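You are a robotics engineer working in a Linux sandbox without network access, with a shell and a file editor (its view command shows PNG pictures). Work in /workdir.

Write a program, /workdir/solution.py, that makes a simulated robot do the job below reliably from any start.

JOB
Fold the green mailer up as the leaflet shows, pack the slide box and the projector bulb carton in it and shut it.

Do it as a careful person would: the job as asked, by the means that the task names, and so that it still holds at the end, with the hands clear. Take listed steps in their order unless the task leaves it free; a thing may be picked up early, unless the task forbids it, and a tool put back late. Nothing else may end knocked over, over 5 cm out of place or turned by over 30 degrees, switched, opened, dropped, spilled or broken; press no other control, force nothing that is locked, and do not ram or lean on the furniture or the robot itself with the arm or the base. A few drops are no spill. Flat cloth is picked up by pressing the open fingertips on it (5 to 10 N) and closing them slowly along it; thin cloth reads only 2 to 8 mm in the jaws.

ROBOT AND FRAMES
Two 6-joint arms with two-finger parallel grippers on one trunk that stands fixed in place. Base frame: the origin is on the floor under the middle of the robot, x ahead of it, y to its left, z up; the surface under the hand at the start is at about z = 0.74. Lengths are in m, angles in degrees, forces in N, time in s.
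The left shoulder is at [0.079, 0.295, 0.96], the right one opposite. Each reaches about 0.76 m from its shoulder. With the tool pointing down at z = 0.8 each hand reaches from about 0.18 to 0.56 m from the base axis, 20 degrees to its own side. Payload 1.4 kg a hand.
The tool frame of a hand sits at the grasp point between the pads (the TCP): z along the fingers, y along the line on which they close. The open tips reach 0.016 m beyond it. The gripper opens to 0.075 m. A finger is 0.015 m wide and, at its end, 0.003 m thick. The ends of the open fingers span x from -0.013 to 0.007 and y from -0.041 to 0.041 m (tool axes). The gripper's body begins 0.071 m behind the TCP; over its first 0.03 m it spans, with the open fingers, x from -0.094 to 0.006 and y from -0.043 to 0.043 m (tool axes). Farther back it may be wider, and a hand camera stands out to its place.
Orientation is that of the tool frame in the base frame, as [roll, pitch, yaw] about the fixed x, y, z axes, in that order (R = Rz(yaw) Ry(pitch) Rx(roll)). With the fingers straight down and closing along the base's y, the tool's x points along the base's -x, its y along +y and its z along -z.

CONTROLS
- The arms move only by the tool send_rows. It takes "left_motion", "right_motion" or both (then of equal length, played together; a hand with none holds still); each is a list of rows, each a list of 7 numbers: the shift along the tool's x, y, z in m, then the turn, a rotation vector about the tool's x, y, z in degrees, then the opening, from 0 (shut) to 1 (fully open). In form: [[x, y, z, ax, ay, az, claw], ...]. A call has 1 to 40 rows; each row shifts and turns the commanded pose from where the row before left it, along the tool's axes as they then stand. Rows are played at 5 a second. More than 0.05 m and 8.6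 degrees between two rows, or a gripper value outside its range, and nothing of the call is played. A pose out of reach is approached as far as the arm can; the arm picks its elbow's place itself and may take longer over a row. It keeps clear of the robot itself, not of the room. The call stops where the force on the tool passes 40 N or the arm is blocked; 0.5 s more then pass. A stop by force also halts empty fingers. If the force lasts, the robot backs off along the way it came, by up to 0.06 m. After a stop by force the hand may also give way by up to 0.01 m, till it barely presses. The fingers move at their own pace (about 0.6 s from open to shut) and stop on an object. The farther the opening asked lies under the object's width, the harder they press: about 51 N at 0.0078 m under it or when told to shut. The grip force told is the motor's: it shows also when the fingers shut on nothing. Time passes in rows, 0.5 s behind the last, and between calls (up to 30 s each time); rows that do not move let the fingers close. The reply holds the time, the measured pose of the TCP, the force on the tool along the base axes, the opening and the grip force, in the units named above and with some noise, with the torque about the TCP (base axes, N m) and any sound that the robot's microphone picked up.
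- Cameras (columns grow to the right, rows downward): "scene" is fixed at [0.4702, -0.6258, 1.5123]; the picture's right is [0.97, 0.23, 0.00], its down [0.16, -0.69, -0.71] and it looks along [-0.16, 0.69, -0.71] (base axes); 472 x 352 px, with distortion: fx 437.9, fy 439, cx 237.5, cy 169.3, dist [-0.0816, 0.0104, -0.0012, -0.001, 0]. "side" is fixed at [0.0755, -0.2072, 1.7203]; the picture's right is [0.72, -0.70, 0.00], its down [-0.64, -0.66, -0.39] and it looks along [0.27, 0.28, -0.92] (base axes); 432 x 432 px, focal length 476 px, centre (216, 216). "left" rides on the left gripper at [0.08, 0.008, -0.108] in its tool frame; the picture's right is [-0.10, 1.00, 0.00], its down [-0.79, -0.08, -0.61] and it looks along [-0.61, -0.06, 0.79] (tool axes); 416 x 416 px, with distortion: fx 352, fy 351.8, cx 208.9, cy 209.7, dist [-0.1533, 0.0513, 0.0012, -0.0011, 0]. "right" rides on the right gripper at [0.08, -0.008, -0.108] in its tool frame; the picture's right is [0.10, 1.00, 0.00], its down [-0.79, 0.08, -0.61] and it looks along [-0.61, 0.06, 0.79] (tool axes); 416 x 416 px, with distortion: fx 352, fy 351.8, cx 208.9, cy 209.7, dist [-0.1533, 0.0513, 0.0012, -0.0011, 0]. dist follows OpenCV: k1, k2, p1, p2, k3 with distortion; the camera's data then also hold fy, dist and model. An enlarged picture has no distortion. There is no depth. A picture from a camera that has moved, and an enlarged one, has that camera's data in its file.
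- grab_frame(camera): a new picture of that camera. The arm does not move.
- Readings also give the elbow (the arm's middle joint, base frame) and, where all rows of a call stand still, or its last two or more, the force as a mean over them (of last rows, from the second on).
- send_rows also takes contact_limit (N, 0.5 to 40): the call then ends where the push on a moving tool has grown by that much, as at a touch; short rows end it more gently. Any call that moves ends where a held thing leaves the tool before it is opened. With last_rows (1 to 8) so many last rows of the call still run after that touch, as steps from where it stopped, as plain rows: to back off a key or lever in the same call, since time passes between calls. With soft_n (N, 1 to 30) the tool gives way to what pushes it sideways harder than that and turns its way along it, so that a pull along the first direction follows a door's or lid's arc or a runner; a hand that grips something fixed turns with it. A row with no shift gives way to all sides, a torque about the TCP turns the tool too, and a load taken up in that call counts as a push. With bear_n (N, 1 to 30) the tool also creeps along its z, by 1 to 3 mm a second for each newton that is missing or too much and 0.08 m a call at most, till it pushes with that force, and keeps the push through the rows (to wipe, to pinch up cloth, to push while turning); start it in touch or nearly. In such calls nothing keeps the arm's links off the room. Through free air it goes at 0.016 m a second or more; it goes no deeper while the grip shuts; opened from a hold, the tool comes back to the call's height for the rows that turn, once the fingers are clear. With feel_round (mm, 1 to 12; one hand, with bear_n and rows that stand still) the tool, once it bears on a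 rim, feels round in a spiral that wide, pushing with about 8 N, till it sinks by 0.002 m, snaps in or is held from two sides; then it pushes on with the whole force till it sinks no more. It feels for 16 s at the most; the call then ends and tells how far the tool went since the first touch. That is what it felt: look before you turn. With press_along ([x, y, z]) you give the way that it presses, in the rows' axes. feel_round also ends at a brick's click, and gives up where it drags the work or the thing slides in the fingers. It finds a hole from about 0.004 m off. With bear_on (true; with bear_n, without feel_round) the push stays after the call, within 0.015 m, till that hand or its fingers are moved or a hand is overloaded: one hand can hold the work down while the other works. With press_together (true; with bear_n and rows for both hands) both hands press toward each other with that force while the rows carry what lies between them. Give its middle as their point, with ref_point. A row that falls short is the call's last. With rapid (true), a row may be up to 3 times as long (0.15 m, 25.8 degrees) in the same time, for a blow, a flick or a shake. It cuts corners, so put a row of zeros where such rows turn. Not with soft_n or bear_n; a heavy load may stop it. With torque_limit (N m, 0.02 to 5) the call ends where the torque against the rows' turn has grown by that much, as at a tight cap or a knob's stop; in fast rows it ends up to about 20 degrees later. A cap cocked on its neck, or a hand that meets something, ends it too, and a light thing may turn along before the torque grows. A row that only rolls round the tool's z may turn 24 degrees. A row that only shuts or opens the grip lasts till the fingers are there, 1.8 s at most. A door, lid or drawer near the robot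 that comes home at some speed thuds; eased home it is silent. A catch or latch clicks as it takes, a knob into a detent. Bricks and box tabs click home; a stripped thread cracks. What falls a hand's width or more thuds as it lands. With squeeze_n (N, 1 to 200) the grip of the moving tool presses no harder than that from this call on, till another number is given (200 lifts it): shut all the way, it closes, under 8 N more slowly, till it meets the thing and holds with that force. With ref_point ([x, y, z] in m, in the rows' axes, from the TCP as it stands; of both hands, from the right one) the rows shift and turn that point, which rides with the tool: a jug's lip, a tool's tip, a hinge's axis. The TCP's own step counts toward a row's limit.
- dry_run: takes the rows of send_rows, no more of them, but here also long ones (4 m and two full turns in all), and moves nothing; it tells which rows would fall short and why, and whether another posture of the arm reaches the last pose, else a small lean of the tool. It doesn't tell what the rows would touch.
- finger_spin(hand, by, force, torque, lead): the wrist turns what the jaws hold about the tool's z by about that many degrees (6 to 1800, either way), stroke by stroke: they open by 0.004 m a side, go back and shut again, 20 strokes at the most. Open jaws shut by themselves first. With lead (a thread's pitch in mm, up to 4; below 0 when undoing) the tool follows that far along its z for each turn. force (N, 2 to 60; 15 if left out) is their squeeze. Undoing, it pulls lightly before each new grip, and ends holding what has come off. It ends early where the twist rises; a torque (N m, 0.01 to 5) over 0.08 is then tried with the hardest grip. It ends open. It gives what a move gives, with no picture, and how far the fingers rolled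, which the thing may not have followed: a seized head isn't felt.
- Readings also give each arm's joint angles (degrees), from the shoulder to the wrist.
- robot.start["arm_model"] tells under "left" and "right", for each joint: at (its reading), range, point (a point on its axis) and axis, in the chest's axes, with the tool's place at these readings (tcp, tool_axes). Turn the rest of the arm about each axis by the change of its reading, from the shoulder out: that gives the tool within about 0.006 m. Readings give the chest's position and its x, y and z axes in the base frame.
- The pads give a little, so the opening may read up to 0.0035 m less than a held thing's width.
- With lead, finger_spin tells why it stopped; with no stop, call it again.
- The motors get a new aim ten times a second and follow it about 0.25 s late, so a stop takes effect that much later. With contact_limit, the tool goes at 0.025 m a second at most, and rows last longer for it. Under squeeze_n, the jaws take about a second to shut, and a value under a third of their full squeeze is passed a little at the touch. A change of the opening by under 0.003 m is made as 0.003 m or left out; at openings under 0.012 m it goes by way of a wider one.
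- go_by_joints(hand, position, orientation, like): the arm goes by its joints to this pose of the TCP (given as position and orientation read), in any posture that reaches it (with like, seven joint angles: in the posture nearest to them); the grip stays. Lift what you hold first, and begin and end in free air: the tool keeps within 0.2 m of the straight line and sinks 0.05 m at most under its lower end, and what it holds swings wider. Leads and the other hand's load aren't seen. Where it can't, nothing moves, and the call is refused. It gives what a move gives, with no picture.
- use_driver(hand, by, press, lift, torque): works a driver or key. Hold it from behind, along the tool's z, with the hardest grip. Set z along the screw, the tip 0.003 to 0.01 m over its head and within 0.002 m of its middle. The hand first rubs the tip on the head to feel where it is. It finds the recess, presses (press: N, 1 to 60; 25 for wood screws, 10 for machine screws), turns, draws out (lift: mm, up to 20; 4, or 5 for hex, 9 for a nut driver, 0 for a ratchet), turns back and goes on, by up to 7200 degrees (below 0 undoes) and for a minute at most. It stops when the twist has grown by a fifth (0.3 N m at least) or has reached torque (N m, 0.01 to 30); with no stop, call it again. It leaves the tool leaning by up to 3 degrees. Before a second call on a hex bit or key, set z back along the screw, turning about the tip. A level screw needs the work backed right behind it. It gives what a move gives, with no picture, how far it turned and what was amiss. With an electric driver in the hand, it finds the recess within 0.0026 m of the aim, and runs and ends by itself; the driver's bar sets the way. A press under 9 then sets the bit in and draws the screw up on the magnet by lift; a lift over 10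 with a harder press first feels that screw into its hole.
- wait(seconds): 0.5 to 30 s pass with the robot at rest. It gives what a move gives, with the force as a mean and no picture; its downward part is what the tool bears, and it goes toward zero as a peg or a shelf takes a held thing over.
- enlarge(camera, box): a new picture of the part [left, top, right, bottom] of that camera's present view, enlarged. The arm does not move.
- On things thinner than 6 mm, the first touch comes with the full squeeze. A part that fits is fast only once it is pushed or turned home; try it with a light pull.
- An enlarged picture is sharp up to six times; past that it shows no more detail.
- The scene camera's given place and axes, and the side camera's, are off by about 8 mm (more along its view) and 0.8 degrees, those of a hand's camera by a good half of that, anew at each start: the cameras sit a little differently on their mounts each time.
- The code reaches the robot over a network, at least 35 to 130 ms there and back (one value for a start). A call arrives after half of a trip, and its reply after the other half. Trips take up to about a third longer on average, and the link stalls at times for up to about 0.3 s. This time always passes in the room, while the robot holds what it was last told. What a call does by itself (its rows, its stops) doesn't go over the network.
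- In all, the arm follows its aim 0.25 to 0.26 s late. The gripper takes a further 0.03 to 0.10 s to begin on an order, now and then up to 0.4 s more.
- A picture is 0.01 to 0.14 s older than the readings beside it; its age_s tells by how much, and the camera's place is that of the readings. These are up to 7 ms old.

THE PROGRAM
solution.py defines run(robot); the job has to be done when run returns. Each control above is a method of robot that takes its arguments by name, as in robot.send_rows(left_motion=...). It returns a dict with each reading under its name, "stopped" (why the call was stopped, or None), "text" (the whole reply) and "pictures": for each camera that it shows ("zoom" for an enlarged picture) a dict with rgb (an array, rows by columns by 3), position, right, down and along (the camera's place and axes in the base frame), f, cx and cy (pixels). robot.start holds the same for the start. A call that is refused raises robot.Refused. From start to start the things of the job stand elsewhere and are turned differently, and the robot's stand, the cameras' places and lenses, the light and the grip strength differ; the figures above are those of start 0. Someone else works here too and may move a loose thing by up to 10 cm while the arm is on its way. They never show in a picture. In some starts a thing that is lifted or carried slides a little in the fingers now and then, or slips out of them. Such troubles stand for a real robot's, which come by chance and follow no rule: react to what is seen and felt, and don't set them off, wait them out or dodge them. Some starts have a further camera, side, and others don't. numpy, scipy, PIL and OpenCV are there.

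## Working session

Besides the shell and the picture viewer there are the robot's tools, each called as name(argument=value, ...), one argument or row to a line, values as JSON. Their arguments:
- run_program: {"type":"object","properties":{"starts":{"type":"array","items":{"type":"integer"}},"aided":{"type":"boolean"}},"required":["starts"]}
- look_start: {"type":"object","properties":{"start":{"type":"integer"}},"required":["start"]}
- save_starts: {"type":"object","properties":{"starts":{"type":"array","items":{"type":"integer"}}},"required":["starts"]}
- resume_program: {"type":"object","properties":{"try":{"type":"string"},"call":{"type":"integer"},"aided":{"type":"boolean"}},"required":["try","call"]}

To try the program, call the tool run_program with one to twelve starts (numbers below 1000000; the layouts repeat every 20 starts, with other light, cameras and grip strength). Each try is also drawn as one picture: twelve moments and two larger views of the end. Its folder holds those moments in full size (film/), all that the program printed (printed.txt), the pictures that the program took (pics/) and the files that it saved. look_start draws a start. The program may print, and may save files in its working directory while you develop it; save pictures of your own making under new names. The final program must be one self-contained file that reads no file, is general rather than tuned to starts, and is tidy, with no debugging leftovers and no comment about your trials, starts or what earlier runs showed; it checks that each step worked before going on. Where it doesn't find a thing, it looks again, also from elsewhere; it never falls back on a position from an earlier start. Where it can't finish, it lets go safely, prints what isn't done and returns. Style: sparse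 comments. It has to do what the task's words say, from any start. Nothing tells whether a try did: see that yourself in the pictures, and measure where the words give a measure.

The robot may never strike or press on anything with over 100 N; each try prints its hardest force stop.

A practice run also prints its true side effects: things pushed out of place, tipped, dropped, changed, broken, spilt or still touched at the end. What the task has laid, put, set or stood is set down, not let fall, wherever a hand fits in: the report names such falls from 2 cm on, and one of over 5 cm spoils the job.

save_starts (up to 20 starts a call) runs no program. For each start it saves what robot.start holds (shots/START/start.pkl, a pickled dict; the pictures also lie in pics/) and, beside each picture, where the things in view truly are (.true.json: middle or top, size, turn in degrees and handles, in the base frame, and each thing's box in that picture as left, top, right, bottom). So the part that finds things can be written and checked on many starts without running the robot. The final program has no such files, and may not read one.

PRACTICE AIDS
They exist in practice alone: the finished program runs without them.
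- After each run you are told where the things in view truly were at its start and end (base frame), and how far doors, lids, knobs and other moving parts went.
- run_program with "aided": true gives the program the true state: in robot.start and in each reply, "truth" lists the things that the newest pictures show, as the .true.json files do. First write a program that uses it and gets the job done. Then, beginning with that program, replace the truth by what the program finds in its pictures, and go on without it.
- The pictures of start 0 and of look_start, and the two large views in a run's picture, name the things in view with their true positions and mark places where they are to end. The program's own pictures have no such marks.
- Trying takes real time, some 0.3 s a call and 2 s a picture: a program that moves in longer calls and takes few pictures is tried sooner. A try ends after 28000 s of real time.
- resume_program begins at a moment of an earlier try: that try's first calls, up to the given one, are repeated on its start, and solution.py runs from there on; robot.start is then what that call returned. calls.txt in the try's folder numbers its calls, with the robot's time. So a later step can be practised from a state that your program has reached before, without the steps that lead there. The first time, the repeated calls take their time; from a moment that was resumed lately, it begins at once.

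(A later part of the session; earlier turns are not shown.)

```bash
cd /workdir; for s in 80 93 94; do echo "#### $s"; awk 'p{print} $1=="=="&&$2=="lid_flaps"{p=1}' runs/146_start$s/log.txt | cut -c1-190; done
```

```text
#### 80
INJECT miss
engaged l [54 4 164] e [2 3 -1] g40.3 
lid -5 118 l [47 4 163] e [3 3 -1] g37.5 
 @542 lay_lid [364 -1] -1   li=6 tu=72
lid -5 125 l [47 4 164] e [5 1 -1] g37.5 
 @547 lay_lid [364 -1] -1   li=6 tu=72
lid -5 132 l [47 4 165] e [4 1 -2] g37.5 
 @552 lay_lid [364 -1] -1   li=7 tu=72
lid 20 139 l [5 4 154] e [-1 2 -3] g37.2 
 @557 lay_lid [363 -2] -1   li=35/33 tu=71
lid 45 139 l [-29 4 126] e [-11 10 -17] g37.2 
 @562 lay_lid [365 -1] -1   li=61 tu=69
laid l [-45 4 95] e [-9 11 -20] g37.2 
 @567 lay_lid [366 -1] -2   li=79 tu=68
Drawing back, as the tuck may have missed the box.
 @578 locate [381 -9] 2   li=39? Lto=86? Lin=93?
 @583 locate [379 -9] 2   li=45? tu=58? Lto=86/81 Lin=93/98
engaged l [-20 4 108] e [-8 5 -7] g37.2 
lid 45 118 l [-14 4 114] e [-9 6 -10] g34.3 
 @590 lay_lid [397 -8] -1   li=63 tu=68
lid 45 125 l [-12 4 113] e [-10 6 -10] g31.2 
 @595 lay_lid [418 -9] -5   li=64 tu=68
lid 45 132 l [-10 4 113] e [-10 6 -12] g28.3 
 @600 lay_lid [410 -6] -9 E[-33 3 1] s0.2 li=40/65 tu=124/67
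Drawing back, as the mailer is not where it should be.
 @609 locate [411 -6] -9 E[-32 3 1] s0.3 li=0? tu=116? Lto=86? Lin=93?
 @614 locate [442 -13] -9   li=17?
 @620 locate [440 -13] -9   li=45 tu=58 Lto=86/81 Lin=93/98
engaged l [-20 4 109] e [-9 4 -8] g37.2 
lid 45 118 l [-14 4 114] e [-11 4 -10] g34.3 
 @627 lay_lid [456 -15] -10   li=64 tu=68
lid 45 125 l [-12 4 113] e [-9 3 -9] g31.5 
 @632 lay_lid [461 -17] -12 E[-17 2 0] s0.2 li=42/63 tu=91/67
Drawing back, as the mailer is not where it should be.
 @641 locate [480 -20] -12   li=20? tu=116? Lto=86? Lin=93?
 @646 locate [478 -21] -13   li=45 tu=58 Lto=86/81 Lin=93/98
engaged l [-20 4 109] e [-10 2 -10] g36.7 
lid 45 118 l [-14 4 114] e [-10 3 -10] g33.8 
 @653 lay_lid [494 -25] -14   li=64 tu=68
lid 45 125 l [-12 4 113] e [-11 3 -10] g30.7 
 @658 lay_lid [512 -32] -16   li=64 tu=68
lid 45 132 l [-10 4 113] e [-13 -1 -11] g28.0 
 @663 lay_lid [532 -41] -3   li=68 tu=68
lid 45 139 l [-8 4 112] e [-15 2 -14] g25.0 
 @668 lay_lid [548 -46] 1   li=70/73 tu=68
lid 45 139 l [-8 4 112] e [-19 3 -17] g25.0 
 @673 lay_lid [556 -47] -0   li=70/78 tu=68/59
laid l [-21 4 89] e [-17 -13 -4] g25.0 
 @678 lay_lid [556 -54] -0   fr=89 li=88 tu=58/35
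Drawing back, as the tuck may have missed the box.
 @687 locate [553 -49] -11 E[44 -17 -0] s0.0 li=85? tu=58? Lto=86? Lin=93?
 @692 locate [510 -21] -10   li=54?
 @697 locate [509 -21] -10 E[-4 2 1]  li=55 tu=49 Lto=86/81 Lin=93/99
TROUBLE the lid does not stay shut
#### 93
INJECT miss
engaged l [36 4 160] e [1 1 -9] g42.0 
lid 5 118 l [30 4 160] e [2 1 -9] g39.4 
 @519 lay_lid [368 4] 1   li=6 tu=108 Rto=86/83 Rin=93/96
lid 5 125 l [30 4 161] e [3 -3 -8] g36.5 
 @524 lay_lid [368 4] 1   li=7 tu=106
lid 5 132 l [29 4 162] e [2 -2 -9] g36.2 
 @529 lay_lid [368 4] 1   li=7 tu=105
lid 25 139 l [-3 4 150] e [1 2 -10] g36.5 
 @533 lay_lid [367 7] 2   ba=90 li=24 tu=106 Rin=93?
lid 45 139 l [-29 4 126] e [-8 7 -16] g36.5 
 @538 lay_lid [366 14] 4   li=54 tu=91
laid l [-45 4 95] e [-9 11 -22] g36.2 
 @543 lay_lid [363 18] 3   li=81 tu=75
Drawing back, as the tuck may have missed the box.
 @553 locate [382 11] 8   li=47? Lin=93? Rto=86?
 @559 locate [380 10] 8   li=45? tu=64? Lin=93/99 Rto=86/83 Rin=93/96
engaged l [-20 4 109] e [-8 5 -12] g36.5 
lid 45 118 l [-14 4 114] e [-9 6 -14] g33.6 
 @566 lay_lid [397 13] 6   li=65 tu=71 Rin=93?
lid 45 125 l [-12 4 113] e [-8 4 -13] g30.7 
 @571 lay_lid [390 12] 4 E[-29 -0 0] s0.2 li=35/65 tu=121/71
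Drawing back, as the mailer is not where it should be.
 @581 locate [417 14] 6   li=46? tu=116? Lin=93? Rto=86?
 @587 locate [415 13] 6   li=46? tu=64? Lin=93/99 Rto=86/83 Rin=93/96
engaged l [-20 4 108] e [-10 5 -12] g37.4 
lid 45 118 l [-14 4 114] e [-10 7 -13] g34.5 
 @594 lay_lid [431 14] 3   li=65 tu=71 Rin=93?
lid 45 125 l [-12 4 113] e [-10 4 -15] g31.6 
 @599 lay_lid [424 15] 1 E[-27 1 0] s0.2 li=36/66 tu=115/72
Drawing back, as the mailer is not where it should be.
 @609 locate [449 14] 3   li=46? tu=116? Lto=86? Lin=93? Rto=86?
 @615 locate [446 13] 3   li=46? tu=63? Lto=86/80 Lin=93/99 Rto=86/83 Rin=93/96
engaged l [-21 4 108] e [-10 4 -13] g37.4 
lid 45 118 l [-14 4 114] e [-9 5 -14] g34.5 
 @622 lay_lid [463 15] 0   li=65 tu=71 Rin=93?
lid 45 125 l [-12 4 113] e [-9 4 -14] g31.6 
 @627 lay_lid [455 16] -4 E[-29 1 1] s0.2 li=37/66 tu=112/71
Drawing back, as the mailer is not where it should be.
 @637 locate [482 11] -4   li=47? tu=116? Lto=86? Lin=93? Rto=86?
 @643 locate [480 10] -4   li=46? tu=64? Lto=86/80 Lin=93/99 Rto=86/83 Rin=93/96
TROUBLE the lid does not stay shut
#### 94
engaged l [36 4 148] e [-0 2 -4] g39.6 
lid 6 118 l [32 4 145] e [-3 2 -0] g34.8 
 @525 lay_lid [362 2] -0   li=10 tu=115
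lid 26 118 l [6 4 133] e [-3 -1 -1] g34.8 
 @529 lay_lid [361 4] -0   li=28 tu=115
lid 45 118 l [-14 4 114] e [-5 2 -5] g32.9 
 @533 lay_lid [361 6] 0   li=53 tu=115
laid l [-27 4 88] e [-5 4 -9] g32.7 
 @538 lay_lid [363 12] 0   li=76 tu=103/109
INJECT alarm
Drawing back, as injected.
 @548 locate [381 8] 1   li=44? tu=103? Lin=93?
 @554 locate [378 7] 1   li=43? tu=68? Lin=93/87
engaged l [-19 4 111] e [-7 6 -9] g37.4 
lid 45 118 l [-14 4 114] e [-8 6 -9] g34.3 
 @560 lay_lid [392 6] -2   li=62 tu=76
lid 45 125 l [-12 4 113] e [-8 4 -10] g31.3 
 @564 lay_lid [410 3] -4   li=64 tu=76
lid 45 132 l [-10 4 113] e [-9 3 -11] g28.3 
 @568 lay_lid [407 1] -5 E[-23 -1 -0] s0.2 li=40/64 tu=124/78
Drawing back, as the mailer is not where it should be.
 @578 locate [419 4] 0   li=45? tu=116? Lin=93?
 @584 locate [417 3] 0   li=44? tu=67? Lin=93/87
engaged l [-19 4 110] e [-9 4 -8] g37.5 
lid 45 118 l [-14 4 114] e [-10 4 -10] g34.5 
 @590 lay_lid [428 5] -2   li=61 tu=78
lid 45 125 l [-12 4 113] e [-10 3 -10] g31.6 
 @594 lay_lid [443 1] -5   li=63 tu=77
lid 45 132 l [-10 4 113] e [-10 4 -10] g28.6 
 @598 lay_lid [439 -0] -8 E[-23 -1 -0] s0.2 li=42/63 tu=124/79
Drawing back, as the mailer is not where it should be.
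 @608 locate [453 -0] -6   li=45? tu=116? Lto=86? Lin=93?
 @614 locate [450 -1] -6   li=44? tu=68? Lto=86/92 Lin=93/87
engaged l [-19 4 110] e [-10 4 -10] g37.0 
lid 45 118 l [-14 4 114] e [-12 4 -9] g34.0 
 @620 lay_lid [459 -1] -8   li=62 tu=78
lid 45 125 l [-12 4 113] e [-10 2 -9] g31.0 
 @624 lay_lid [450 -2] -10 E[-24 -2 -0] s0.2 li=38/62 tu=124/78
Drawing back, as the mailer is not where it should be.
 @634 locate [477 -5] -10   li=44? tu=116? Lto=86? Lin=93?
 @640 locate [474 -5] -10   li=44? tu=68? Lto=86/92 Lin=93/88
TROUBLE the lid does not stay shut
```

```bash
cd /workdir; echo "#### 83"; awk 'p{print} $1=="=="&&$2=="left_wall"{p=1}' runs/146_start83/log.txt | cut -c1-190; echo "#### 92"; awk 'p{print} $1=="=="&&$2=="ears"{p=1}' runs/146_start92/log.txt | cut -c1-190
```

```text
#### 83
pinched l [-53 48 44] e [-0 -1 -1] g2.7 
 @364 pinch_front [368 -5] 2   
 @372 raise_flap [368 -4] 2   Rou=5 Rto=5 Rin=5
 @378 raise_flap [368 -3] 2   Rou=91 Rto=72 Rin=12
 @387 sweep_in [368 -2] 2   Rto=84/87
in l [-10 -38 44] e [1 -0 -2] g0.0 
in l [-10 -50 23] e [1 -3 1] g0.0 
in l [-10 -64 11] e [1 4 -1] g0.0 
INJECT sweep
Drawing back, as injected.
 @399 locate [371 30] -2   Rou=51? Rto=84/56
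 @402 side_wall [370 33] -2 E[-2 4 1]  Lto=86? Lin=93? Rfrea=96/90 Rbaea=96/90 Rou=52 Rto=79/56 Rin=5/31
pinched l [-52 48 44] e [0 -0 -1] g2.7 
 @410 pinch_front [373 29] -2   Lto=86/94 Lin=93/86 Rbaea=96? Rto=79/56 Rin=5/31
 @416 bring [366 -1] -0   Rfrea=96? Rto=79/56 Rin=5/31
 @424 raise_flap [367 -0] -0   Rfrea=96/90 Rbaea=96/91 Rou=72 Rto=44/60 Rin=12/56
Drawing back, as the right flap has not come up.
 @433 locate [378 1] -2 E[0 -24 1]  fr=92? ba=86? Lin=93? Rfrea=96? Rbaea=96? Rou=63? Rto=44/55 Rin=12/30
 @436 side_wall [378 28] -2   fr=89 ba=89 Lto=86? Rfrea=96/92 Rbaea=96/89 Rou=45 Rto=78/55 Rin=5/30
pinched l [-52 48 44] e [-0 -1 -1] g2.7 
 @444 pinch_front [381 24] -2   Lto=86/93 Lin=93/86 Rbaea=96? Rto=78/55 Rin=5/30
 @450 bring [366 0] -0   Rfrea=96? Rto=78/55 Rin=5/30
 @458 raise_flap [367 -0] -0   Rfrea=96/92 Rbaea=96/91 Rou=69 Rto=99/62 Rin=12/53
Drawing back, as the right flap has not come up.
 @467 locate [384 18] -5 E[1 -7 0]  Lin=93? Rfrea=96? Rbaea=96? Rou=51? Rto=99/55 Rin=12/30
 @470 side_wall [384 28] -5   Lto=86? Rfrea=96/92 Rbaea=96/90 Rou=44 Rto=78/55 Rin=5/30
pinched l [-52 48 44] e [-1 -0 -1] g2.7 
 @478 pinch_front [386 25] -5   Lto=86/93 Lin=93/86 Rbaea=96? Rto=78/55 Rin=5/30
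 @484 bring [365 -0] -0   Rfrea=96? Rto=78/55 Rin=5/30
 @492 raise_flap [366 1] -0   Rfrea=96/93 Rbaea=96/91 Rou=72 Rto=15/59 Rin=12/56
Drawing back, as the right flap has not come up.
 @501 locate [387 5] -10 E[-1 -15 -0] s0.5 Lin=93? Rfrea=96? Rbaea=96? Rou=55? Rto=15/55 Rin=12/30
TROUBLE the right wall does not stay rolled
#### 92
pinched r [-66 -48 42] e [-0 1 -1] g2.7 
 @293 pinch_front [365 3] 1   fr=89
 @301 prop_back [364 2] 1   ba=84
 @309 raise_flap [364 -0] 1   Lou=5 Lto=5 Lin=5
 @314 raise_flap [363 -2] 1   Lou=90 Lto=71 Lin=12
 @323 sweep_in [365 -2] 1   fr=87 Lto=85
in r [-10 38 44] e [-2 -1 -1] g0.0 
in r [-10 50 23] e [-1 2 2] g0.0 
in r [-10 64 11] e [-1 -2 -1] g0.0 
INJECT sweep
Drawing back, as injected.
 @336 locate [357 27] 3   Lou=47? Lto=85/53 Lin=12/38
 @340 side_wall [356 26] 3   Lfrea=99/90 Lbaea=96/88 Lou=51 Lto=83/53 Lin=5/38
pinched r [-55 -48 44] e [-2 0 -0] g2.7 
 @348 pinch_front [355 29] 3   Lbaea=96? Lto=83/53 Lin=5/38
 @354 bring [363 -1] 0   Lbaea=96/88 Lto=83? Lin=5/38
 @362 raise_flap [364 -2] 0   Lbaea=96/117 Lou=80 Lto=45/58 Lin=12/54
 @371 sweep_in [363 -2] 0   Lbaea=96/115 Lto=96/57 Lin=12/55
in r [-10 38 44] e [3 -1 6] g0.0 
in r [-10 50 23] e [10 -3 25] g0.0 
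in r [-10 64 11] e [25 -2 35] g0.0 [-4 -16 16]
in r [-10 72 11] e [30 -6 35] g0.0 [-4 -20 17]
in r [-10 72 11] e [24 40 56] g0.0 
in r [-10 72 11] e [22 39 54] g0.0 
in r [-10 72 5] e [11 31 31] g0.0 
in r [-10 72 5] e [-5 11 -0] g0.0 
 @383 clamp [348 -11] 1 E[-45 96 -39] s0.1 ba=80 Lbaea=96/88 Lou=90/6 Lto=81/54 Lin=95/76
Drawing back, as the mailer is not where it should be.
 @393 locate [385 -6] -0 E[-1 94 -41] s0.1 ba=93? Lfrea=99? Lbaea=96? Lou=92? Lto=81? Lin=95?
 @399 locate [464 -88] 40 E[5 -19 -1] s0.2 ba=82? Lou=4?
 @408 locate [449 -75] 41   fr=82? Lfrea=99/87 Lbaea=96/88 Lou=23/25 Lto=81/38 Lin=95/57
 @413 side_wall [447 -76] 41   fr=85 Lou=24 Lto=86/38 Lin=5/57
pinched r [-56 -48 44] e [-2 2 -0] g2.7 
 @420 pinch_front [447 -77] 40   fr=89 ba=79 Lbaea=96? Lto=86/37 Lin=5/57
 @426 bring [364 5] 1 E[0 5 -0]  Lto=86/37 Lin=5/57
 @434 raise_flap [365 1] 1   ba=85 Lbaea=96/138 Lou=75 Lto=40/44 Lin=12/69
Drawing back, as the left flap has not come up.
 @444 locate [365 -1] 1   ba=79? Lfrea=99? Lbaea=96? Lou=17? Lto=40? Lin=12/44
 @448 side_wall [363 -1] 1   Lfrea=99/89 Lou=11 Lto=54/16 Lin=5/44
pinched r [-54 -48 44] e [-2 0 -1] g2.7 
 @456 pinch_front [362 1] 1   Lto=54/16 Lin=5/44
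 @464 raise_flap [362 -1] 1   Lou=40 Lto=72/27 Lin=12/57
Drawing back, as the left flap has not come up.
 @474 locate [363 -2] 0   fr=84? Lfrea=99? Lou=0? Lto=72? Lin=12/44
TROUBLE the left wall does not stay rolled
```

```bash
cd /workdir; cat src/model.py src/tools.py; sed -n 1,200p src/arms.py
```

```text
def mm(*v):
    return np.array(v, float) / 1000


HALF = 0.0015


def blank():
    """The mailer's panels as name: (parent, hinge point, hinge axis, outline). Its x points to the lid, its y to the left."""
    def both(*half):
        return mm(*half, *[(u, -v) for u, v in half[::-1]])

    panels = {
        "base": (None, None, None, both((-51.7, 83.3), (51.7, 83.3))),
        "front": ("base", mm(-51.7, 0, 0), Y, both((-106.3, 0.1), (-109.2, 7.1), (-116.3, 10), (-116.3, 80), (-51.7, 80))),
        "back": ("base", mm(51.7, 0, 0), -Y, both((51.7, 80), (116.7, 80))),
        "lid": ("back", mm(116.7, 0, 0), -Y, both((116.7, 72), (216.5, 72))),
        "tuck": ("lid", mm(216.5, 0, 0), -Y, both((216.5, 67.5), (254.6, 67.5), (264.6, 64.8), (271.9, 57.5), (274.6, 47.5))),
    }
    ear = [(54.8, 80), (54.8, 123.6), (58.5, 127.2), (98.7, 127.2), (113, 101.7), (113.5, 80)]
    wing = [(119.5, 72), (122, 84.3), (126.8, 96.5), (134, 106.6), (145.4, 116.7), (161.6, 128), (190, 128), (208.5, 72)]
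    for side, s in (("left", 1), ("right", -1)):
        for name, parent, hinge, outline in (
                ("front ear", "front", 80, [(-u, v) for u, v in ear]),
                ("back ear", "back", 80, ear),
                ("wing", "lid", 72, wing),
                ("outer", "base", 83.3, [(-53, 83.3), (-53, 148.3), (53, 148.3), (53, 83.3)]),
                ("top", side + " outer", 148.3, [(-48.8, 148.3), (-48.7, 155.3), (48.7, 155.3), (48.8, 148.3)]),
                ("inner", side + " top", 155.3, [(-48.7, 155.3), (-46, 218.3), (46, 218.3), (48.7, 155.3)])):
            panels[side + " " + name] = (parent, mm(0, s * hinge, 0), s * X, mm(*outline) * [1, s])
    return panels


PANELS = blank()
CREASES = list(PANELS)[1:]


def panel_poses(frame, angle):
    out = {"base": frame}
    for name in CREASES:
        parent, point, axis, _ = PANELS[name]
        out[name] = out[parent] @ about(point, axis, angle[name]) if angle.get(name) else out[parent]
    return out


MIRROR = np.diag([1.0, -1, 1, 1])


def other(side):
    return SIDES[1 - SIDES.index(side)]


def lean(out, near=0.0, closing=Y):
    """A left hand's orientation: from upright its wrist leans to the left by out and toward the robot by near."""
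    return axes(-(rot(X, -out) @ rot(Y, -near) @ Z), closing)


def placed(p, R, tip=TIP):
    """The tool pose that has its point tip at p, which is in mm."""
    return pose(mm(*p) - R @ tip, R)


def sided(side, T):
    return T if side == "left" else MIRROR @ T @ MIRROR


def aimed(tilt, bearing=0.0, roll=0.0):
    """A left hand's orientation: the wrist is tilted from upright toward the left, and from there by bearing toward the robot.
    With no roll the fingers close in the plane of the tilt; a roll of 90 has the camera under the hand."""
    return rot(Z, bearing) @ rot(X, -tilt) @ rot(Z, -roll) @ np.diag([-1.0, 1, -1])


STIFF = np.array([80.0, 80, 80, 10, 10, 10])
FLEX = np.array([0, 0.01, 0.16, 0.33, 0, 0])
SLACK = np.array([0.13, 0.36, 0.16, 0.2, 0.23, 0.17])
FULL = 0.075
TIP = mm(0, 0, 16)


class Trouble(Exception):
    pass


class Arm:
    """One arm: turns true poses into commands, and readings into true poses."""

    def __init__(self, side, start):
        self.side = side
        self.kin = Kin(start["arm_model"][side], np.array(start["chest position"]))
        self.offset, self.stand = np.zeros(6), np.eye(4)
        self.update(start)
        self.gap, self.cmd, self.adrift = self.opening, self.read, False
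        self.taken = None  # where the item in the hand came from
        self.resync()
        self.trail = [self.aim]

    def resync(self):
        self.push, self.way = np.zeros((2, 6))
        self.aim = self.true()
        self.aim_q = self.solve(self.aim)[0]

    def update(self, reply):
        s = self.side
        self.read = pose(reply[s + "_position"], Rot.from_euler("xyz", reply[s + "_orientation"], degrees=True).as_matrix())
        self.q = self.kin.solve(self.read)[0]
        self.force = np.array(reply.get(s + "_mean force", reply[s + "_contact_force"]))
        self.opening = reply[s + "_finger_gap"]

    def torques(self, q, push):
        """Joint torques from the arm's weight, and from a push: a force and a torque at the TCP."""
        F, p, a = self.kin.chain(q)
        centres = np.array([p[0], (p[1] + p[2]) / 2, (p[2] + p[3]) / 2, p[4], p[5], at(F, [-0.04, 0, -0.08])])
        weights = 9.81 * np.array([0, 1.2, 1.0, 0.5, 0.4, 0.7])
        moment = np.cumsum((weights[:, None] * centres)[::-1], 0)[::-1] - np.cumsum(weights[::-1])[::-1, None] * p
        return (a * np.cross(moment, -Z)).sum(1), np.cross(a, F[:3, 3] - p) @ push[:3] + a @ push[3:]

    def bent(self, q):
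        return q + FLEX * np.subtract(*self.torques(q, self.push))

    def true_q(self):
        return self.bent(self.q) + self.offset

    def true(self):
        return self.stand @ self.kin.chain(self.true_q())[0]

    def solve(self, T):
        return self.kin.solve(inv(self.stand) @ T)

    def raised(self, T, height):
        """T lifted to that height, or as near it as the arm reaches: a list of one pose or none."""
        lifts = np.arange(height - T[2, 3], 0, -0.02)
        return [P for P in (pose(Z * lift) @ T for lift in lifts) if self.solve(P)[1] > 4][:1]

    def long_roll(self, T):
        """The wrist's roll on the way to T, where it is so long that the shortest turn might go the wrong way round."""
        roll = (self.solve(T)[0] - self.aim_q)[5] * (self.kin.axis[5] @ self.kin.tool[:3, 2])
        return roll if abs(roll) > 130 else 0.0

    def order(self, T, gap, push, tip):
        """The command that takes the tool to the true pose T, where it pushes with that force. At the end of its reach it leans about its tip."""
        for _ in range(16):
            q, spare = self.solve(T)
            way = np.clip(self.way + (q - self.aim_q) / 0.08, -1, 1)
            weight, load = self.torques(q, push)
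            motors = q - self.offset - FLEX * (weight - load) + np.degrees(load / STIFF) + SLACK * way
            motors[5] += np.clip(np.clip(motors[5], self.kin.lo[5] + 2, self.kin.hi[5] - 2) - motors[5], -6, 6)
            cmd = self.kin.chain(motors)[0]
            if spare > -3 and self.kin.solve(cmd)[1] > 1.5:
                break
            T = about(at(T, tip), np.cross(T[:3, 2], (at(T, -10 * TIP) - self.kin.point[0]) * [1, 1, 0]), 1) @ T
        else:
            raise Trouble(f"the {self.side} hand cannot reach {T[:3, 3].round(3)}")
        self.trail = self.trail + [T] if push.any() else [T]
        self.aim, self.aim_q, self.way, self.gap, self.push = T, q, way, gap, push
        return cmd, gap

    def relative(self, orders):
        rows = []
        for cmd, gap in orders:
            D, self.cmd = inv(self.cmd) @ cmd, cmd
            rows.append([*map(float, D[:3, 3]), *map(float, turn_of(D[:3, :3])), float(np.clip(gap / FULL, 0, 1))])
        return rows


class Goal:
    """A tool pose, an opening and a push; what is None stays. The tool's point tip goes there in a line, and bears the push."""

    def __init__(self, T=None, gap=None, push=None, tip=TIP, twist=0.0):
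        self.T, self.gap, self.push, self.tip, self.twist = T, gap, push, tip, twist


class Arms:
    def __init__(self, robot):
        self.robot, self.now, self.clicks = robot, robot.start, 0
        self.arm = {s: Arm(s, robot.start) for s in SIDES}

    def __getitem__(self, side):
        return self.arm[side]

    def listen(self, reply):
        self.clicks += "click" in reply["text"]
        return reply

    def take(self, reply):
        self.now = self.listen(reply)
        for a in self.arm.values():
            a.update(reply)

    def wait(self, seconds):
        self.take(self.robot.wait(seconds=seconds))

    def go(self, paths, step=0.03, turn=7.5, rest=0, **options):
        """Moves the hands through their lists of goals, in step with each other."""
        paths = {s: p if isinstance(p, list) else [p] for s, p in paths.items()}
        plans = {s: copy(self[s]) for s in paths}
        rows = {s: [] for s in paths}
        for k in range(max(map(len, paths.values()))):
            legs, n = {}, 1
            for s, path in paths.items():
                a, g = plans[s], path[k] if k < len(path) else Goal()
                T = a.aim if g.T is None else g.T
                A, B, roll = a.aim @ pose(g.tip), T @ pose(g.tip), a.long_roll(T)
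                push = a.push if g.push is None else np.r_[g.push, np.cross(B[:3, :3] @ g.tip, g.push) + g.twist * Z]
                legs[s] = (A, B, roll, g.tip, np.r_[a.gap, a.push], np.r_[a.gap if g.gap is None else g.gap, push])
                n = max(n, np.linalg.norm(B[:3, 3] - A[:3, 3]) / step, np.linalg.norm(push - a.push) / 5,
                        50 * np.linalg.norm(turn_of(A[:3, :3].T @ blend(A, B, 0.02, roll)[:3, :3])) / turn)
            for f in np.linspace(0, 1, int(np.ceil(n - 1e-6)) + 1)[1:]:
                for s, (A, B, roll, tip, old, new) in legs.items():
                    mix = old + f * (new - old)
                    rows[s].append(plans[s].order(blend(A, B, f, roll) @ pose(-tip), mix[0], mix[1:], tip))
        for s in paths:
            vars(self[s]).update(vars(plans[s]))
        self.play({s: r + r[-1:] * rest for s, r in rows.items()}, **options)
        for a in map(self.arm.get, paths):
            if a.adrift and not a.push.any() and at(a.aim, TIP)[2] > 0.785:
                self.wait(0.5)
                log('drift')
                a.cmd, a.adrift = a.kin.chain(a.q + SLACK * a.way)[0], False

    def play(self, orders, **options):
        """Sends the commands. A call that ends because a row falls a little short, because card slips from the fingers or at a single jolt, goes on."""
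        jolts = 0
        while all(orders.values()):
            passed = {s: [self[s].cmd] + [cmd for cmd, _ in o] for s, o in orders.items()}
            rows = {s + "_motion": self[s].relative(o[:40]) for s, o in orders.items()}
            long = any(np.linalg.norm(r[:3]) > 0.049 or np.linalg.norm(r[3:6]) > 8.5 for rs in rows.values() for r in rs)
            self.take(self.robot.send_rows(**rows, **options, **({"rapid": True} if long else {})))
            stopped, done, fatal = self.now["stopped"], 40, False
            shorts = re.findall(r"(left|right) hand out of reach.*?row (\d+).*?short by ([\d.]+) m and ([\d.]+)", self.now["text"])
            if stopped:
                log_stop(stopped, orders)
                row, slipped = re.search(r"row (\d+)", stopped), "held thing" in stopped
                done, jolts = int(row[1]) if row else 40, jolts + (0.4 if slipped else 1)
                if slipped:
                    fatal = any(self[s].taken is not None for s in orders)
                    for s in orders:
                        self[s].taken = None
                else:
                    fatal = any(np.linalg.norm(self[s].push[:3]) > 19 for s in orders)
                    done = np.argmin(sum(np.linalg.norm([T[:3, 3] - self[s].read[:3, 3] for T in passed[s][:done]], axis=1) for s in orders))
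                fatal |= jolts > 1
                orders = self.resumed({s: o[min(done, len(o) - 1):] for s, o in orders.items()})
            else:
                if shorts:
                    log(f'SHORT {shorts} ' + re.search(r"out of reach(.{0,70})", self.now["text"])[1])
                    done, fatal = int(shorts[0][1]), any(float(m) > 0.02 or float(deg) > 12 for *_, m, deg in shorts)
                    for s in orders:
                        self[s].cmd = passed[s][done]
                for s, _, m, deg in shorts:
                    step = np.linalg.norm(misfit(*passed[s][done - 1:done + 1]).reshape(2, 3), axis=1) @ (500, 1)
                    back = min(1, (500 * float(m) + float(deg)) / (step + 1e-6))
                    self[s].cmd, self[s].adrift = blend(self[s].cmd, passed[s][done - 1], back), True
                orders = {s: o[done:] for s, o in orders.items()}
            if fatal:
                for s in orders:
                    self[s].resync()
                raise Trouble(f"a move ended early ({stopped or 'out of reach'})")

    def resumed(self, left_over):
        """A stop tells both hands to stay where they are. These orders ease them back into what they were doing."""
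        orders, count = {}, max(map(len, left_over.values()))
        for s, a in self.arm.items():
            rest = left_over.get(s, [(a.cmd, a.gap)] * count)
            orders[s] = [(blend(a.read, rest[0][0], f), rest[0][1]) for f in (0.35, 0.7)] + rest
            a.cmd, a.adrift = a.read, True
        return orders
```

```bash
cd /workdir; ls v/src142; grep -n "def reopen" -A22 v/src142/job.py v/src140/job.py v/final_a.py | cut -c1-220 | head -80; ls runs | grep -E "^14[1-5]"
```

```text
aid.py
arms.py
base.py
cam0.py
ctl0.py
devkit.py
devkit_old.py
eyes.py
job.py
job_old1.py
job_old2.py
job_old3.py
job_old4.py
model.py
room.py
sight.py
tools.py
v/src142/job.py:867:    def reopen(self):
v/src142/job.py-868-        """A finger under the tuck pushes the lid upright again, while the other hand holds a side wall down."""
v/src142/job.py-869-        def hook(lid, v=35, under=11, force=0.0):
v/src142/job.py-870-            T = panel_poses(np.eye(4), {"back": 89.5, "lid": lid, "tuck": tuck})["tuck"]
v/src142/job.py-871-            return self.point("left", 1000 * at(T, mm(216.5 + 48, v, under)), aimed(80, 2, lid + tuck - 90), 0, -force * T[:3, 2])
v/src142/job.py-872-
v/src142/job.py-873-        def thumb(v, z, force=0):
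v/src142/job.py-874-            return self.point("right", (-8, v, z), lean(22, 10), 0.004, (0, 0, -force))
v/src142/job.py-875-
v/src142/job.py-876-        first, tuck = self.angle["lid"], self.angle["tuck"]
v/src142/job.py-877-        self.move("right", thumb(150, 110), thumb(92, 82))
v/src142/job.py-878-        self.move("right", thumb(81, 72), thumb(80, 68, 4), thumb(80, 68, 15), step=0.004)
v/src142/job.py-879-        self.move("left", self.point("left", (-60, 170, 120), aimed(55, 5, 0), 0), hook(first, 120, 14), hook(first, under=14), step=0.02)
v/src142/job.py-880-        tuck -= 10
v/src142/job.py-881-        self.move("left", *[hook(a, force=2.5) for a in np.linspace(first, -8, 10)], rest=8)
v/src142/job.py-882-        log('opened', "left")
v/src142/job.py-883-        self.move("left", hook(10), hook(36), hook(36, 140), step=0.012)
v/src142/job.py-884-        self.move("right", thumb(80, 68), thumb(100, 90))
v/src142/job.py-885-        self.watch(*SIDES)
v/src142/job.py-886-        self.locate({"lid": (0, 64), "tuck": (30, 66)})
v/src142/job.py-887-
v/src142/job.py-888-    def shut(self, attempt):
v/src142/job.py-889-        """Lays the lid over and presses it home with one fingertip."""
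--
v/src140/job.py:867:    def reopen(self):
v/src140/job.py-868-        """A finger under the tuck pushes the lid upright again, while the other hand holds a side wall down."""
v/src140/job.py-869-        def hook(lid, v=35, under=11, force=0.0):
v/src140/job.py-870-            T = panel_poses(np.eye(4), {"back": 89.5, "lid": lid, "tuck": tuck})["tuck"]
v/src140/job.py-871-            return self.point("left", 1000 * at(T, mm(216.5 + 48, v, under)), aimed(80, 2, lid + tuck - 90), 0, -force * T[:3, 2])
v/src140/job.py-872-
v/src140/job.py-873-        def thumb(v, z, force=0):
v/src140/job.py-874-            return self.point("right", (-8, v, z), lean(22, 10), 0.004, (0, 0, -force))
v/src140/job.py-875-
v/src140/job.py-876-        first, tuck = self.angle["lid"], self.angle["tuck"]
v/src140/job.py-877-        self.move("right", thumb(150, 110), thumb(92, 82))
v/src140/job.py-878-        self.move("right", thumb(81, 72), thumb(80, 68, 4), thumb(80, 68, 15), step=0.004)
v/src140/job.py-879-        self.move("left", self.point("left", (-60, 170, 120), aimed(55, 5, 0), 0), hook(first, 120, 14), hook(first, under=14), step=0.02)
v/src140/job.py-880-        tuck -= 10
v/src140/job.py-881-        self.move("left", *[hook(a, force=2.5) for a in np.linspace(first, -8, 10)], rest=8)
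v/src140/job.py-882-        log('opened', "left")
v/src140/job.py-883-        self.move("left", hook(10), hook(36), hook(36, 140), step=0.012)
v/src140/job.py-884-        self.move("right", thumb(80, 68), thumb(100, 90))
v/src140/job.py-885-        self.watch(*SIDES)
v/src140/job.py-886-        self.locate({"lid": (0, 64), "tuck": (30, 66)})
v/src140/job.py-887-
v/src140/job.py-888-    def shut(self, attempt):
v/src140/job.py-889-        """Lays the lid over and presses it home with one fingertip."""
--
v/final_a.py:1623:    def reopen(self):
v/final_a.py-1624-        """A finger under the tuck pushes the lid upright again, while the other hand holds a side wall down."""
v/final_a.py-1625-        def hook(lid, v=35, under=11, force=0.0):
v/final_a.py-1626-            T = panel_poses(np.eye(4), {"back": 89.5, "lid": lid, "tuck": tuck})["tuck"]
v/final_a.py-1627-            return self.point("left", 1000 * at(T, mm(216.5 + 48, v, under)), aimed(80, 2, lid + tuck - 90), 0, -force * T[:3, 2])
v/final_a.py-1628-
v/final_a.py-1629-        def thumb(v, z, force=0):
v/final_a.py-1630-            return self.point("right", (-8, v, z), lean(22, 10), 0.004, (0, 0, -force))
v/final_a.py-1631-
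v/final_a.py-1632-        first, tuck = self.angle["lid"], self.angle["tuck"]
v/final_a.py-1633-        self.move("right", thumb(150, 110), thumb(92, 82))
v/final_a.py-1634-        self.move("right", thumb(81, 72), thumb(80, 68, 4), thumb(80, 68, 15), step=0.004)
v/final_a.py-1635-        self.move("left", self.point("left", (-60, 170, 120), aimed(55, 5, 0), 0), hook(first, 120, 14), hook(first, under=14), step=0.02)
v/final_a.py-1636-        tuck -= 10
v/final_a.py-1637-        self.move("left", *[hook(a, force=2.5) for a in np.linspace(first, -8, 10)], rest=8)
v/final_a.py-1638-        self.move("left", hook(10), hook(36), hook(36, 140), step=0.012)
v/final_a.py-1639-        self.move("right", thumb(80, 68), thumb(100, 90))
v/final_a.py-1640-        self.watch(*SIDES)
v/final_a.py-1641-        self.locate({"lid": (0, 64), "tuck": (30, 66)})
v/final_a.py-1642-
v/final_a.py-1643-    def shut(self, attempt):
v/final_a.py-1644-        """Lays the lid over and presses it home with one fingertip."""
v/final_a.py-1645-        def thumb(a, force, gap=FULL, up=0):
141_start200
141_start202
141_start205
141_start206
141_start207
141_start210
141_start215
141_start216
141_start217
141_start219
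142_start202
142_start205
142_start215
142_start216
142_start217
143_start216
144_start205
145_start217
```

```bash
cd /workdir; ls runs/146_start94/film runs/146_start94/pics | head -30; ls runs/146_start94/pics | tail -12; cat src/eyes.py | sed -n 1,90p
```

```text
runs/146_start94/film:
00_0s.png
01_32s.png
02_66s.png
03_109s.png
04_155s.png
05_225s.png
06_316s.png
07_439s.png
08_607s.png
09_712s.png
10_836s.png
11_948s.png

runs/146_start94/pics:
000_left.json
000_left.png
000_right.json
000_right.png
000_scene.json
000_scene.png
000_side.json
000_side.png
002_scene.json
002_scene.png
003_right.json
003_right.png
004_left.json
004_left.png
005_side.json
692_zoom.json
692_zoom.png
693_right.json
693_right.png
694_left.json
694_left.png
695_zoom.json
695_zoom.png
696_zoom.json
696_zoom.png
697_zoom.json
697_zoom.png


RIGID = np.full(6 + len(CREASES), 1e-6)


class Eyes:
    """The cameras, and where they truly are."""

    def __init__(self, robot, arms):
        self.robot, self.arms, self.lens = robot, arms, robot.start["pictures"]
        self.fixed = [name for name in self.lens if name not in SIDES]
        self.slip = {name: np.eye(4) for name in self.lens}
        self.mount = {s: inv(arms[s].read) @ camera_pose(self.lens[s]) for s in SIDES}

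    def place(self, name, told, q):
        if name in SIDES:
            a = self.arms[name]
            told = a.stand @ a.kin.chain(q + a.offset)[0] @ self.mount[name]
        return told @ self.slip[name]

    def view(self, name, cam):
        told = camera_pose(cam)
        q = self.arms[name].bent(self.arms[name].kin.solve(told @ inv(self.mount[name]))[0]) if name in SIDES else None
        view = View(name, cam, self.place(name, told, q), [part for s in SIDES for part in arm_parts(self.arms[s])])
        view.q = q
        return view

    def grab(self, name):
        return self.view(name, self.arms.listen(self.robot.grab_frame(camera=name))["pictures"][name])

    def sees(self, name, points):
        """The share of these points that a picture would show."""
        T = self.arms[name].read @ self.mount[name] if name in SIDES else camera_pose(self.lens[name])
        view = self.view(name, dict(self.lens[name], position=T[:3, 3], right=T[:3, 0], down=T[:3, 1], along=T[:3, 2]))
        return view.read(view.free, view.project(points[None])).mean()

    def look(self, points, least=0.2, margin=12):
        """Pictures of these points from all cameras that show enough of them."""
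        return [self.grab(name) if name in SIDES else self.zoom(name, points, margin) for name in self.lens if self.sees(name, points) > least]

    def zoom(self, name, points, margin=12):
        """A picture from a fixed camera, enlarged round these points."""
        whole = self.view(name, self.lens[name])
        uv, size = whole.project(points), whole.free.shape[::-1]
        low, high = np.clip(uv.min(0) - margin, 0, size), np.clip(uv.max(0) + margin, 0, size)
        if (high - low).min() < 24:
            return self.grab(name)
        reply = self.robot.enlarge(camera=name, box=[int(x) for x in (*low, *high)])
        return self.view(name, self.arms.listen(reply)["pictures"]["zoom"])

    def align(self, view, frame, reach):
        """Moves a view till it shows the flat blank at that frame. Tells whether it is found."""
        flat = dict.fromkeys(CREASES, 0.0)
        view.T = frame @ inv(scan(greenness([view]), faces(flat, 0.016), frame, reach, 200 * reach, 8)) @ view.T
        fit([view], frame, flat, RIGID, (0.02, 3), (0.03, 0.02, 0.012))
        *_, information, share = fit([view], frame, flat, RIGID, (0.02, 3))
        view.blur, view.frame = np.linalg.inv(information[-6:, -6:]), frame
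        return share > 0.55

    def calibrate(self, views, frame):
        """Finds the joints' offsets, the cameras' slips and the blank's frame that agree best with these aligned views.
        Returns the frame and each view's misfit, in standard deviations."""
        camera = np.array([0.006, 0.006, 0.012, 0.6, 0.6, 0.6])
        sigma = np.r_[0.1, 0.1, 20, np.tile([2.5] * 6 + [0.003, 0.003, 0.003, 0.5, 1, 0.1], 2), np.ravel([camera * (0.6 if n in SIDES else 1) for n in self.lens])]

        def adopt(x):
            for a, (offset, stand) in zip(map(self.arms.__getitem__, SIDES), x[3:27].reshape(2, 2, 6)):
                a.offset, a.stand = offset, pose(a.kin.point[0]) @ nudge(stand) @ pose(-a.kin.point[0])
            self.slip = dict(zip(self.lens, map(nudge, x[27:].reshape(-1, 6))))
            return level(frame, [x[0], x[1], 0], x[2])

        def weight(v):
            blur = v.blur + np.diag(np.repeat((2e-4, 0.03), 3) ** 2)
            if v.name in SIDES:
                J = np.array([misfit(*(self.place(v.name, None, v.q + d) for d in (0, step))) for step in np.diag(np.repeat((0.08, 0.12), 3))])
                blur += J.T @ J
            return np.linalg.inv(np.linalg.cholesky(blur))

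        def residuals(x):
            F = adopt(x * sigma)
            return np.r_[np.ravel([w @ misfit(F @ inv(v.frame) @ v.T, self.place(v.name, v.told, v.q)) for v, w in zip(views, weights)]), x]

        weights = [weight(v) for v in views]
        x = least_squares(residuals, np.zeros(len(sigma)), method="lm", ftol=1e-3).x
        best = least_squares(residuals, x, loss="soft_l1", f_scale=2, ftol=1e-3)
        return adopt(best.x * sigma), np.sqrt((best.fun[:6 * len(views)].reshape(-1, 6) ** 2).mean(1))
```

```bash
cd /workdir; awk 'p{print} $1=="=="&&$2=="lid_flaps"{p=1}' runs/142_start215/log.txt | cut -c1-190; grep -l opened runs/*/log.txt; ls runs | tr '\n' ' ' | sed 's/_start[0-9]*//g' | tr ' ' '\n' | sort -un | tail -20 | tr '\n' ' '
```

```text
engaged l [37 4 149] e [0 3 1] g41.8 
lid 5 118 l [33 4 145] e [-2 2 2] g34.2 
 @493 lay_lid [372 -2] 1   li=10 tu=114 Rin=93/96
lid 25 118 l [7 4 134] e [-1 -0 1] g34.2 
 @497 lay_lid [371 -2] 1   li=25 tu=115 Rin=93?
lid 45 118 l [-14 4 114] e [-3 0 -1] g34.5 
 @501 lay_lid [372 1] 1   li=50/45 tu=111/115
STOP in row 4 (left hand): the held thing left the tool; the commanded pose i move<lay_lid<shut<insist l [-19 5 109] F[1 -3 3] q[44 10 132 -2 76 -46]
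lid 45 125 l [-12 4 113] e [-5 -0 -3] g30.4 
 @505 lay_lid [375 2] 1   li=51 tu=117
laid l [-25 4 88] e [-6 5 -10] g29.8 
 @509 lay_lid [383 7] -0   li=77 tu=93/104
 @512 shut [379 13] -0   li=87 tu=93 Rin=93/96
lid l [-68 3 66] e [-4 4 -1] g74.8 
drift
 @522 shut [375 12] 0   li=89?
drift
== close 525 t=763
runs/135_start26/log.txt
runs/135_start41/log.txt
runs/135_start53/log.txt
runs/135_start58/log.txt
runs/136_start49/log.txt
runs/139_start49/log.txt
125 126 127 128 129 130 131 132 135 136 137 138 139 140 141 142 143 144 145 146 
```

View /workdir/runs/146_start94/film.png

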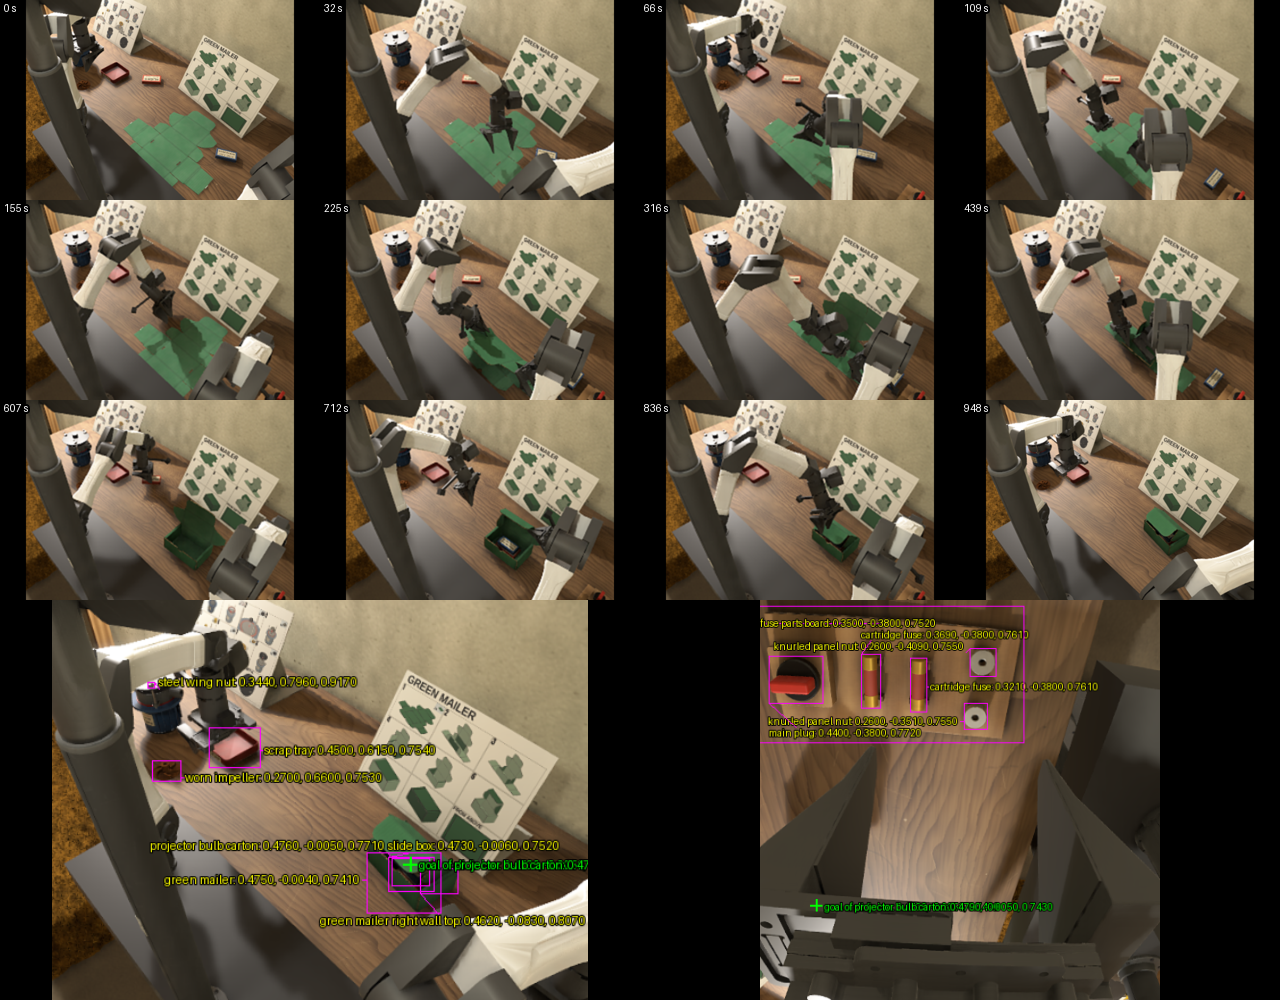

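```bash
cd /workdir; for r in 135_start26 135_start41 136_start49 139_start49; do echo "### $r"; grep -B4 -A16 -m1 opened runs/$r/log.txt | cut -c1-150; done; sed -n 888,925p v/src142/job.py
```

```text
### 135_start26
 @564 shut [368 7] 1 E[-4 -0 1]  li=88/85 tu=90/55
lid l [-44 11 66] e [2 -1 3] g75.0 
 @572 shut [368 8] 1   li=52? tu=90? Rin=93/97
 @576 shut [366 8] 1 E[-4 1 -0]  li=53? tu=52?
opened l [13 50 193] e [2 2 0] g0.0 
 @586 reopen [401 14] -15 E[-5 1 3] s0.4 li=39? tu=56?
lid 15 0 l [-6 8 113] e [-12 6 -18] g41.2 
lid 30 0 l [-6 8 113] e [-12 6 -18] g41.2 
lid 38 0 l [-6 8 113] e [-12 6 -18] g41.2 
lid 44 8 l [1 8 106] e [-14 8 -19] g44.3 
 @595 lay_lid [414 10] -21   li=54/73 tu=116/65 Rin=93?
lid 49 9 l [-0 8 100] e [-14 7 -20] g44.2 
lid 54 9 l [-2 8 93] e [-13 7 -19] g47.2 
lid 60 9 l [-4 8 86] e [-11 6 -16] g47.4 
lid 67 9 l [-7 8 78] e [-11 7 -12] g50.5 
 @602 lay_lid [426 4] -25   fr=89 li=88/85 tu=108/64
 @606 shut [427 3] -26   li=88 tu=90/53
lid l [-46 16 66] e [1 1 3] g74.9 
 @614 shut [428 5] -26   li=53? tu=90? Rin=93/97
 @618 shut [427 4] -26   li=55? tu=50?
~8 ~8 ~8 ~8 ~11 ~8 ~8 opened l [14 50 195] e [7 5 -4] g0.0 
### 135_start41
 @472 shut [362 7] 4 E[-8 2 3] s0.5 li=88/85 tu=90/62
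lid l [-41 2 66] e [6 1 3] g74.9 
 @479 shut [365 9] 2 E[-3 5 -0] s0.5 li=53? tu=90? Rin=93/86
 @482 shut [364 7] 2 E[-4 3 -0]  li=54? tu=52?
opened l [13 50 193] e [5 -0 2] g0.0 
 @491 reopen [402 11] -17   li=39? tu=50
lid 15 0 l [-6 8 114] e [-9 3 -17] g41.0 
lid 30 0 l [-6 8 114] e [-9 3 -17] g41.0 
lid 38 0 l [-6 8 114] e [-9 3 -17] g41.0 
lid 44 6 l [-2 8 106] e [-11 4 -19] g44.0 
 @499 lay_lid [418 9] -21 E[-2 4 1] s0.5 li=57/73 tu=116/66 Rin=93?
lid 49 9 l [-0 8 100] e [-12 4 -21] g44.0 
lid 54 9 l [-2 8 93] e [-10 3 -20] g47.0 
lid 60 9 l [-4 8 86] e [-10 3 -17] g47.0 
lid 67 9 l [-7 8 78] e [-9 3 -13] g50.3 
 @505 lay_lid [433 4] -24   li=85 tu=108/66
 @508 shut [437 1] -24   li=87 tu=90/54
lid l [-46 9 66] e [2 1 4] g74.8 
 @515 shut [438 4] -25  s0.5 li=53? tu=90? Rin=93/87
 @518 shut [435 2] -25 E[-5 0 -0]  li=54? tu=52?
~8 ~9 ~10 ~10 ~10 ~10 ~9 ~8 ~9 ~13 ~8 ~8 ~9 ~9 opened l [13 50 193] e [3 -0 1] g0.0 
### 136_start49
 @644 lay_lid [410 18] -4 E[-21 -1 0] s0.3 li=20/71 tu=120/73
Drawing back, as the mailer is not where it should be.
 @654 locate [402 11] 5   li=45? tu=116? Lin=93?
 @657 shut [401 15] 5   li=44? tu=63 Lto=86? Rin=93/96
opened l [8 50 185] e [3 2 1] g0.0 
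 @667 reopen [430 12] -9   li=33? tu=53? Lto=86/80 Lin=93/99
lid 30 0 0 l [-5 8 134] e [-12 8 -21] g39.8 
 @673 lay_lid [438 13] -11   li=54 tu=73 Rin=93?
lid 30 0 15 l [-0 8 128] e [-10 9 -20] g36.8 
 @677 lay_lid [453 11] -17   li=59 tu=72
lid 30 0 30 l [5 8 123] e [-11 7 -19] g33.8 
 @681 lay_lid [472 5] -23   li=63 tu=70
lid 38 0 30 l [-1 8 113] e [-12 5 -20] g37.0 
 @685 lay_lid [485 -2] -28   li=71 tu=68
lid 44 9 30 l [5 8 105] e [-9 5 -22] g40.0 
 @689 lay_lid [489 -3] -32 E[-20 -0 1] s0.3 li=24/77 tu=121/65
Drawing back, as the mailer is not where it should be.
 @698 locate [498 -7] -28   li=46? tu=116? Lto=86? Lin=93?
 @701 shut [497 -4] -28   li=47 tu=63? Rin=93/96
~9 ~11 ~12 ~13 ~14 ~14 ~15 ~15 ~10 ~14 Drawing back, as the left hand cannot reach [0.502 0.145 0.851].
 @712 locate [502 -5] -29   li=46? Rin=93?
### 139_start49
 @504 shut [358 11] 1   li=78 tu=95/62
lid l [-54 4 66] e [3 1 3] g74.5 
 @512 shut [354 13] 2   li=52? tu=90? Lin=93?
 @516 shut [354 14] 2   li=52 tu=50? Lin=93/99
opened l [14 50 195] e [2 1 1] g0.0 
 @526 reopen [375 24] -6 E[-13 0 11] s0.3 li=21? tu=84/49
Drawing back, as the mailer is not where it should be.
 @535 locate [369 26] -13 E[-19 -0 3] s0.2 li=24? Lin=93? Rto=86? Rin=93?
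 @539 locate [388 19] -16   li=37?
 @542 shut [387 24] -16   li=37 tu=50 Lto=86? Rto=86/83 Rin=93/96
opened l [14 50 195] e [2 2 5] g0.0 
 @551 reopen [409 25] -24 E[-18 1 14] s0.3 li=15/37 tu=90/49 Lto=86/80 Lin=93/99
Drawing back, as the mailer is not where it should be.
 @560 locate [422 11] -37   li=38? Lto=86? Lin=93? Rto=86? Rin=93?
 @563 shut [423 14] -37   li=37 tu=49 Rto=86/83 Rin=93/96
~8 ~10 ~11 ~13 ~14 ~15 Drawing back, as the left hand cannot reach [0.469 0.211 0.878].
 @574 locate [423 12] -37   li=39? Rin=93?
TROUBLE the crease 'lid' does not stay folded
    def shut(self, attempt):
        """Lays the lid over and presses it home with one fingertip."""
        def thumb(a, force, gap=FULL, up=0):
            return self.point("left", 1000 * at(lid_pose(a), (*spot, -HALF)) + up * Z, lean(12, 0, X), gap, -force * Z, pad(gap))

        self.watch("right")
        if attempt:
            self.see({"lid": (0, 92), "tuck": (40, 106)})
        if self.angle["lid"] > 64 or self.angle["lid"] > 55 and self.angle["tuck"] > 90:
            spot = mm(171, 8)
            self.travel("left", thumb(self.angle["lid"], 0, up=15).T, FULL, 0.88)
        else:
            if self.angle["lid"] > 30:
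                self.reopen()
            spot = self.lay_lid()
            if self.angle["tuck"] < 88:
                raise Trouble("the tuck has missed the box")
            self.move("left", thumb(self.angle["lid"], 6, self.arms["left"].opening), thumb(self.angle["lid"] + 2, 6), step=0.006, turn=4, rest=2)
        self.see({"lid": (40, 92)})
        self.move("left", thumb(84, 6), thumb(91, 10), step=0.006, rest=2)
        self.angle["tuck"] = 90
        log('lid', "left")
        self.move("left", thumb(90, 0), step=0.001)
        self.rise("left", 0.06)
        self.watch("left")
        self.arms.wait(3)
        self.see({"lid": (20, 92)})

    def close(self):
        self.insist(self.shut, {"lid": 86})
        self.retire(*SIDES)


STEPS = (("find the blank", Job.survey), ("make room", Job.square), ("lift the back wall", Job.raise_back), ("fold the back wall", Job.back_wall),
         ("fold the front wall", Job.front_wall), ("turn the ears in", Job.ears), ("roll the left wall", Job.left_wall),
         ("roll the right wall", Job.right_wall), ("pack the slide box and the bulb carton", Job.pack),
         ("fold the tuck and the wings", Job.lid_flaps), ("shut the lid", Job.close))
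```

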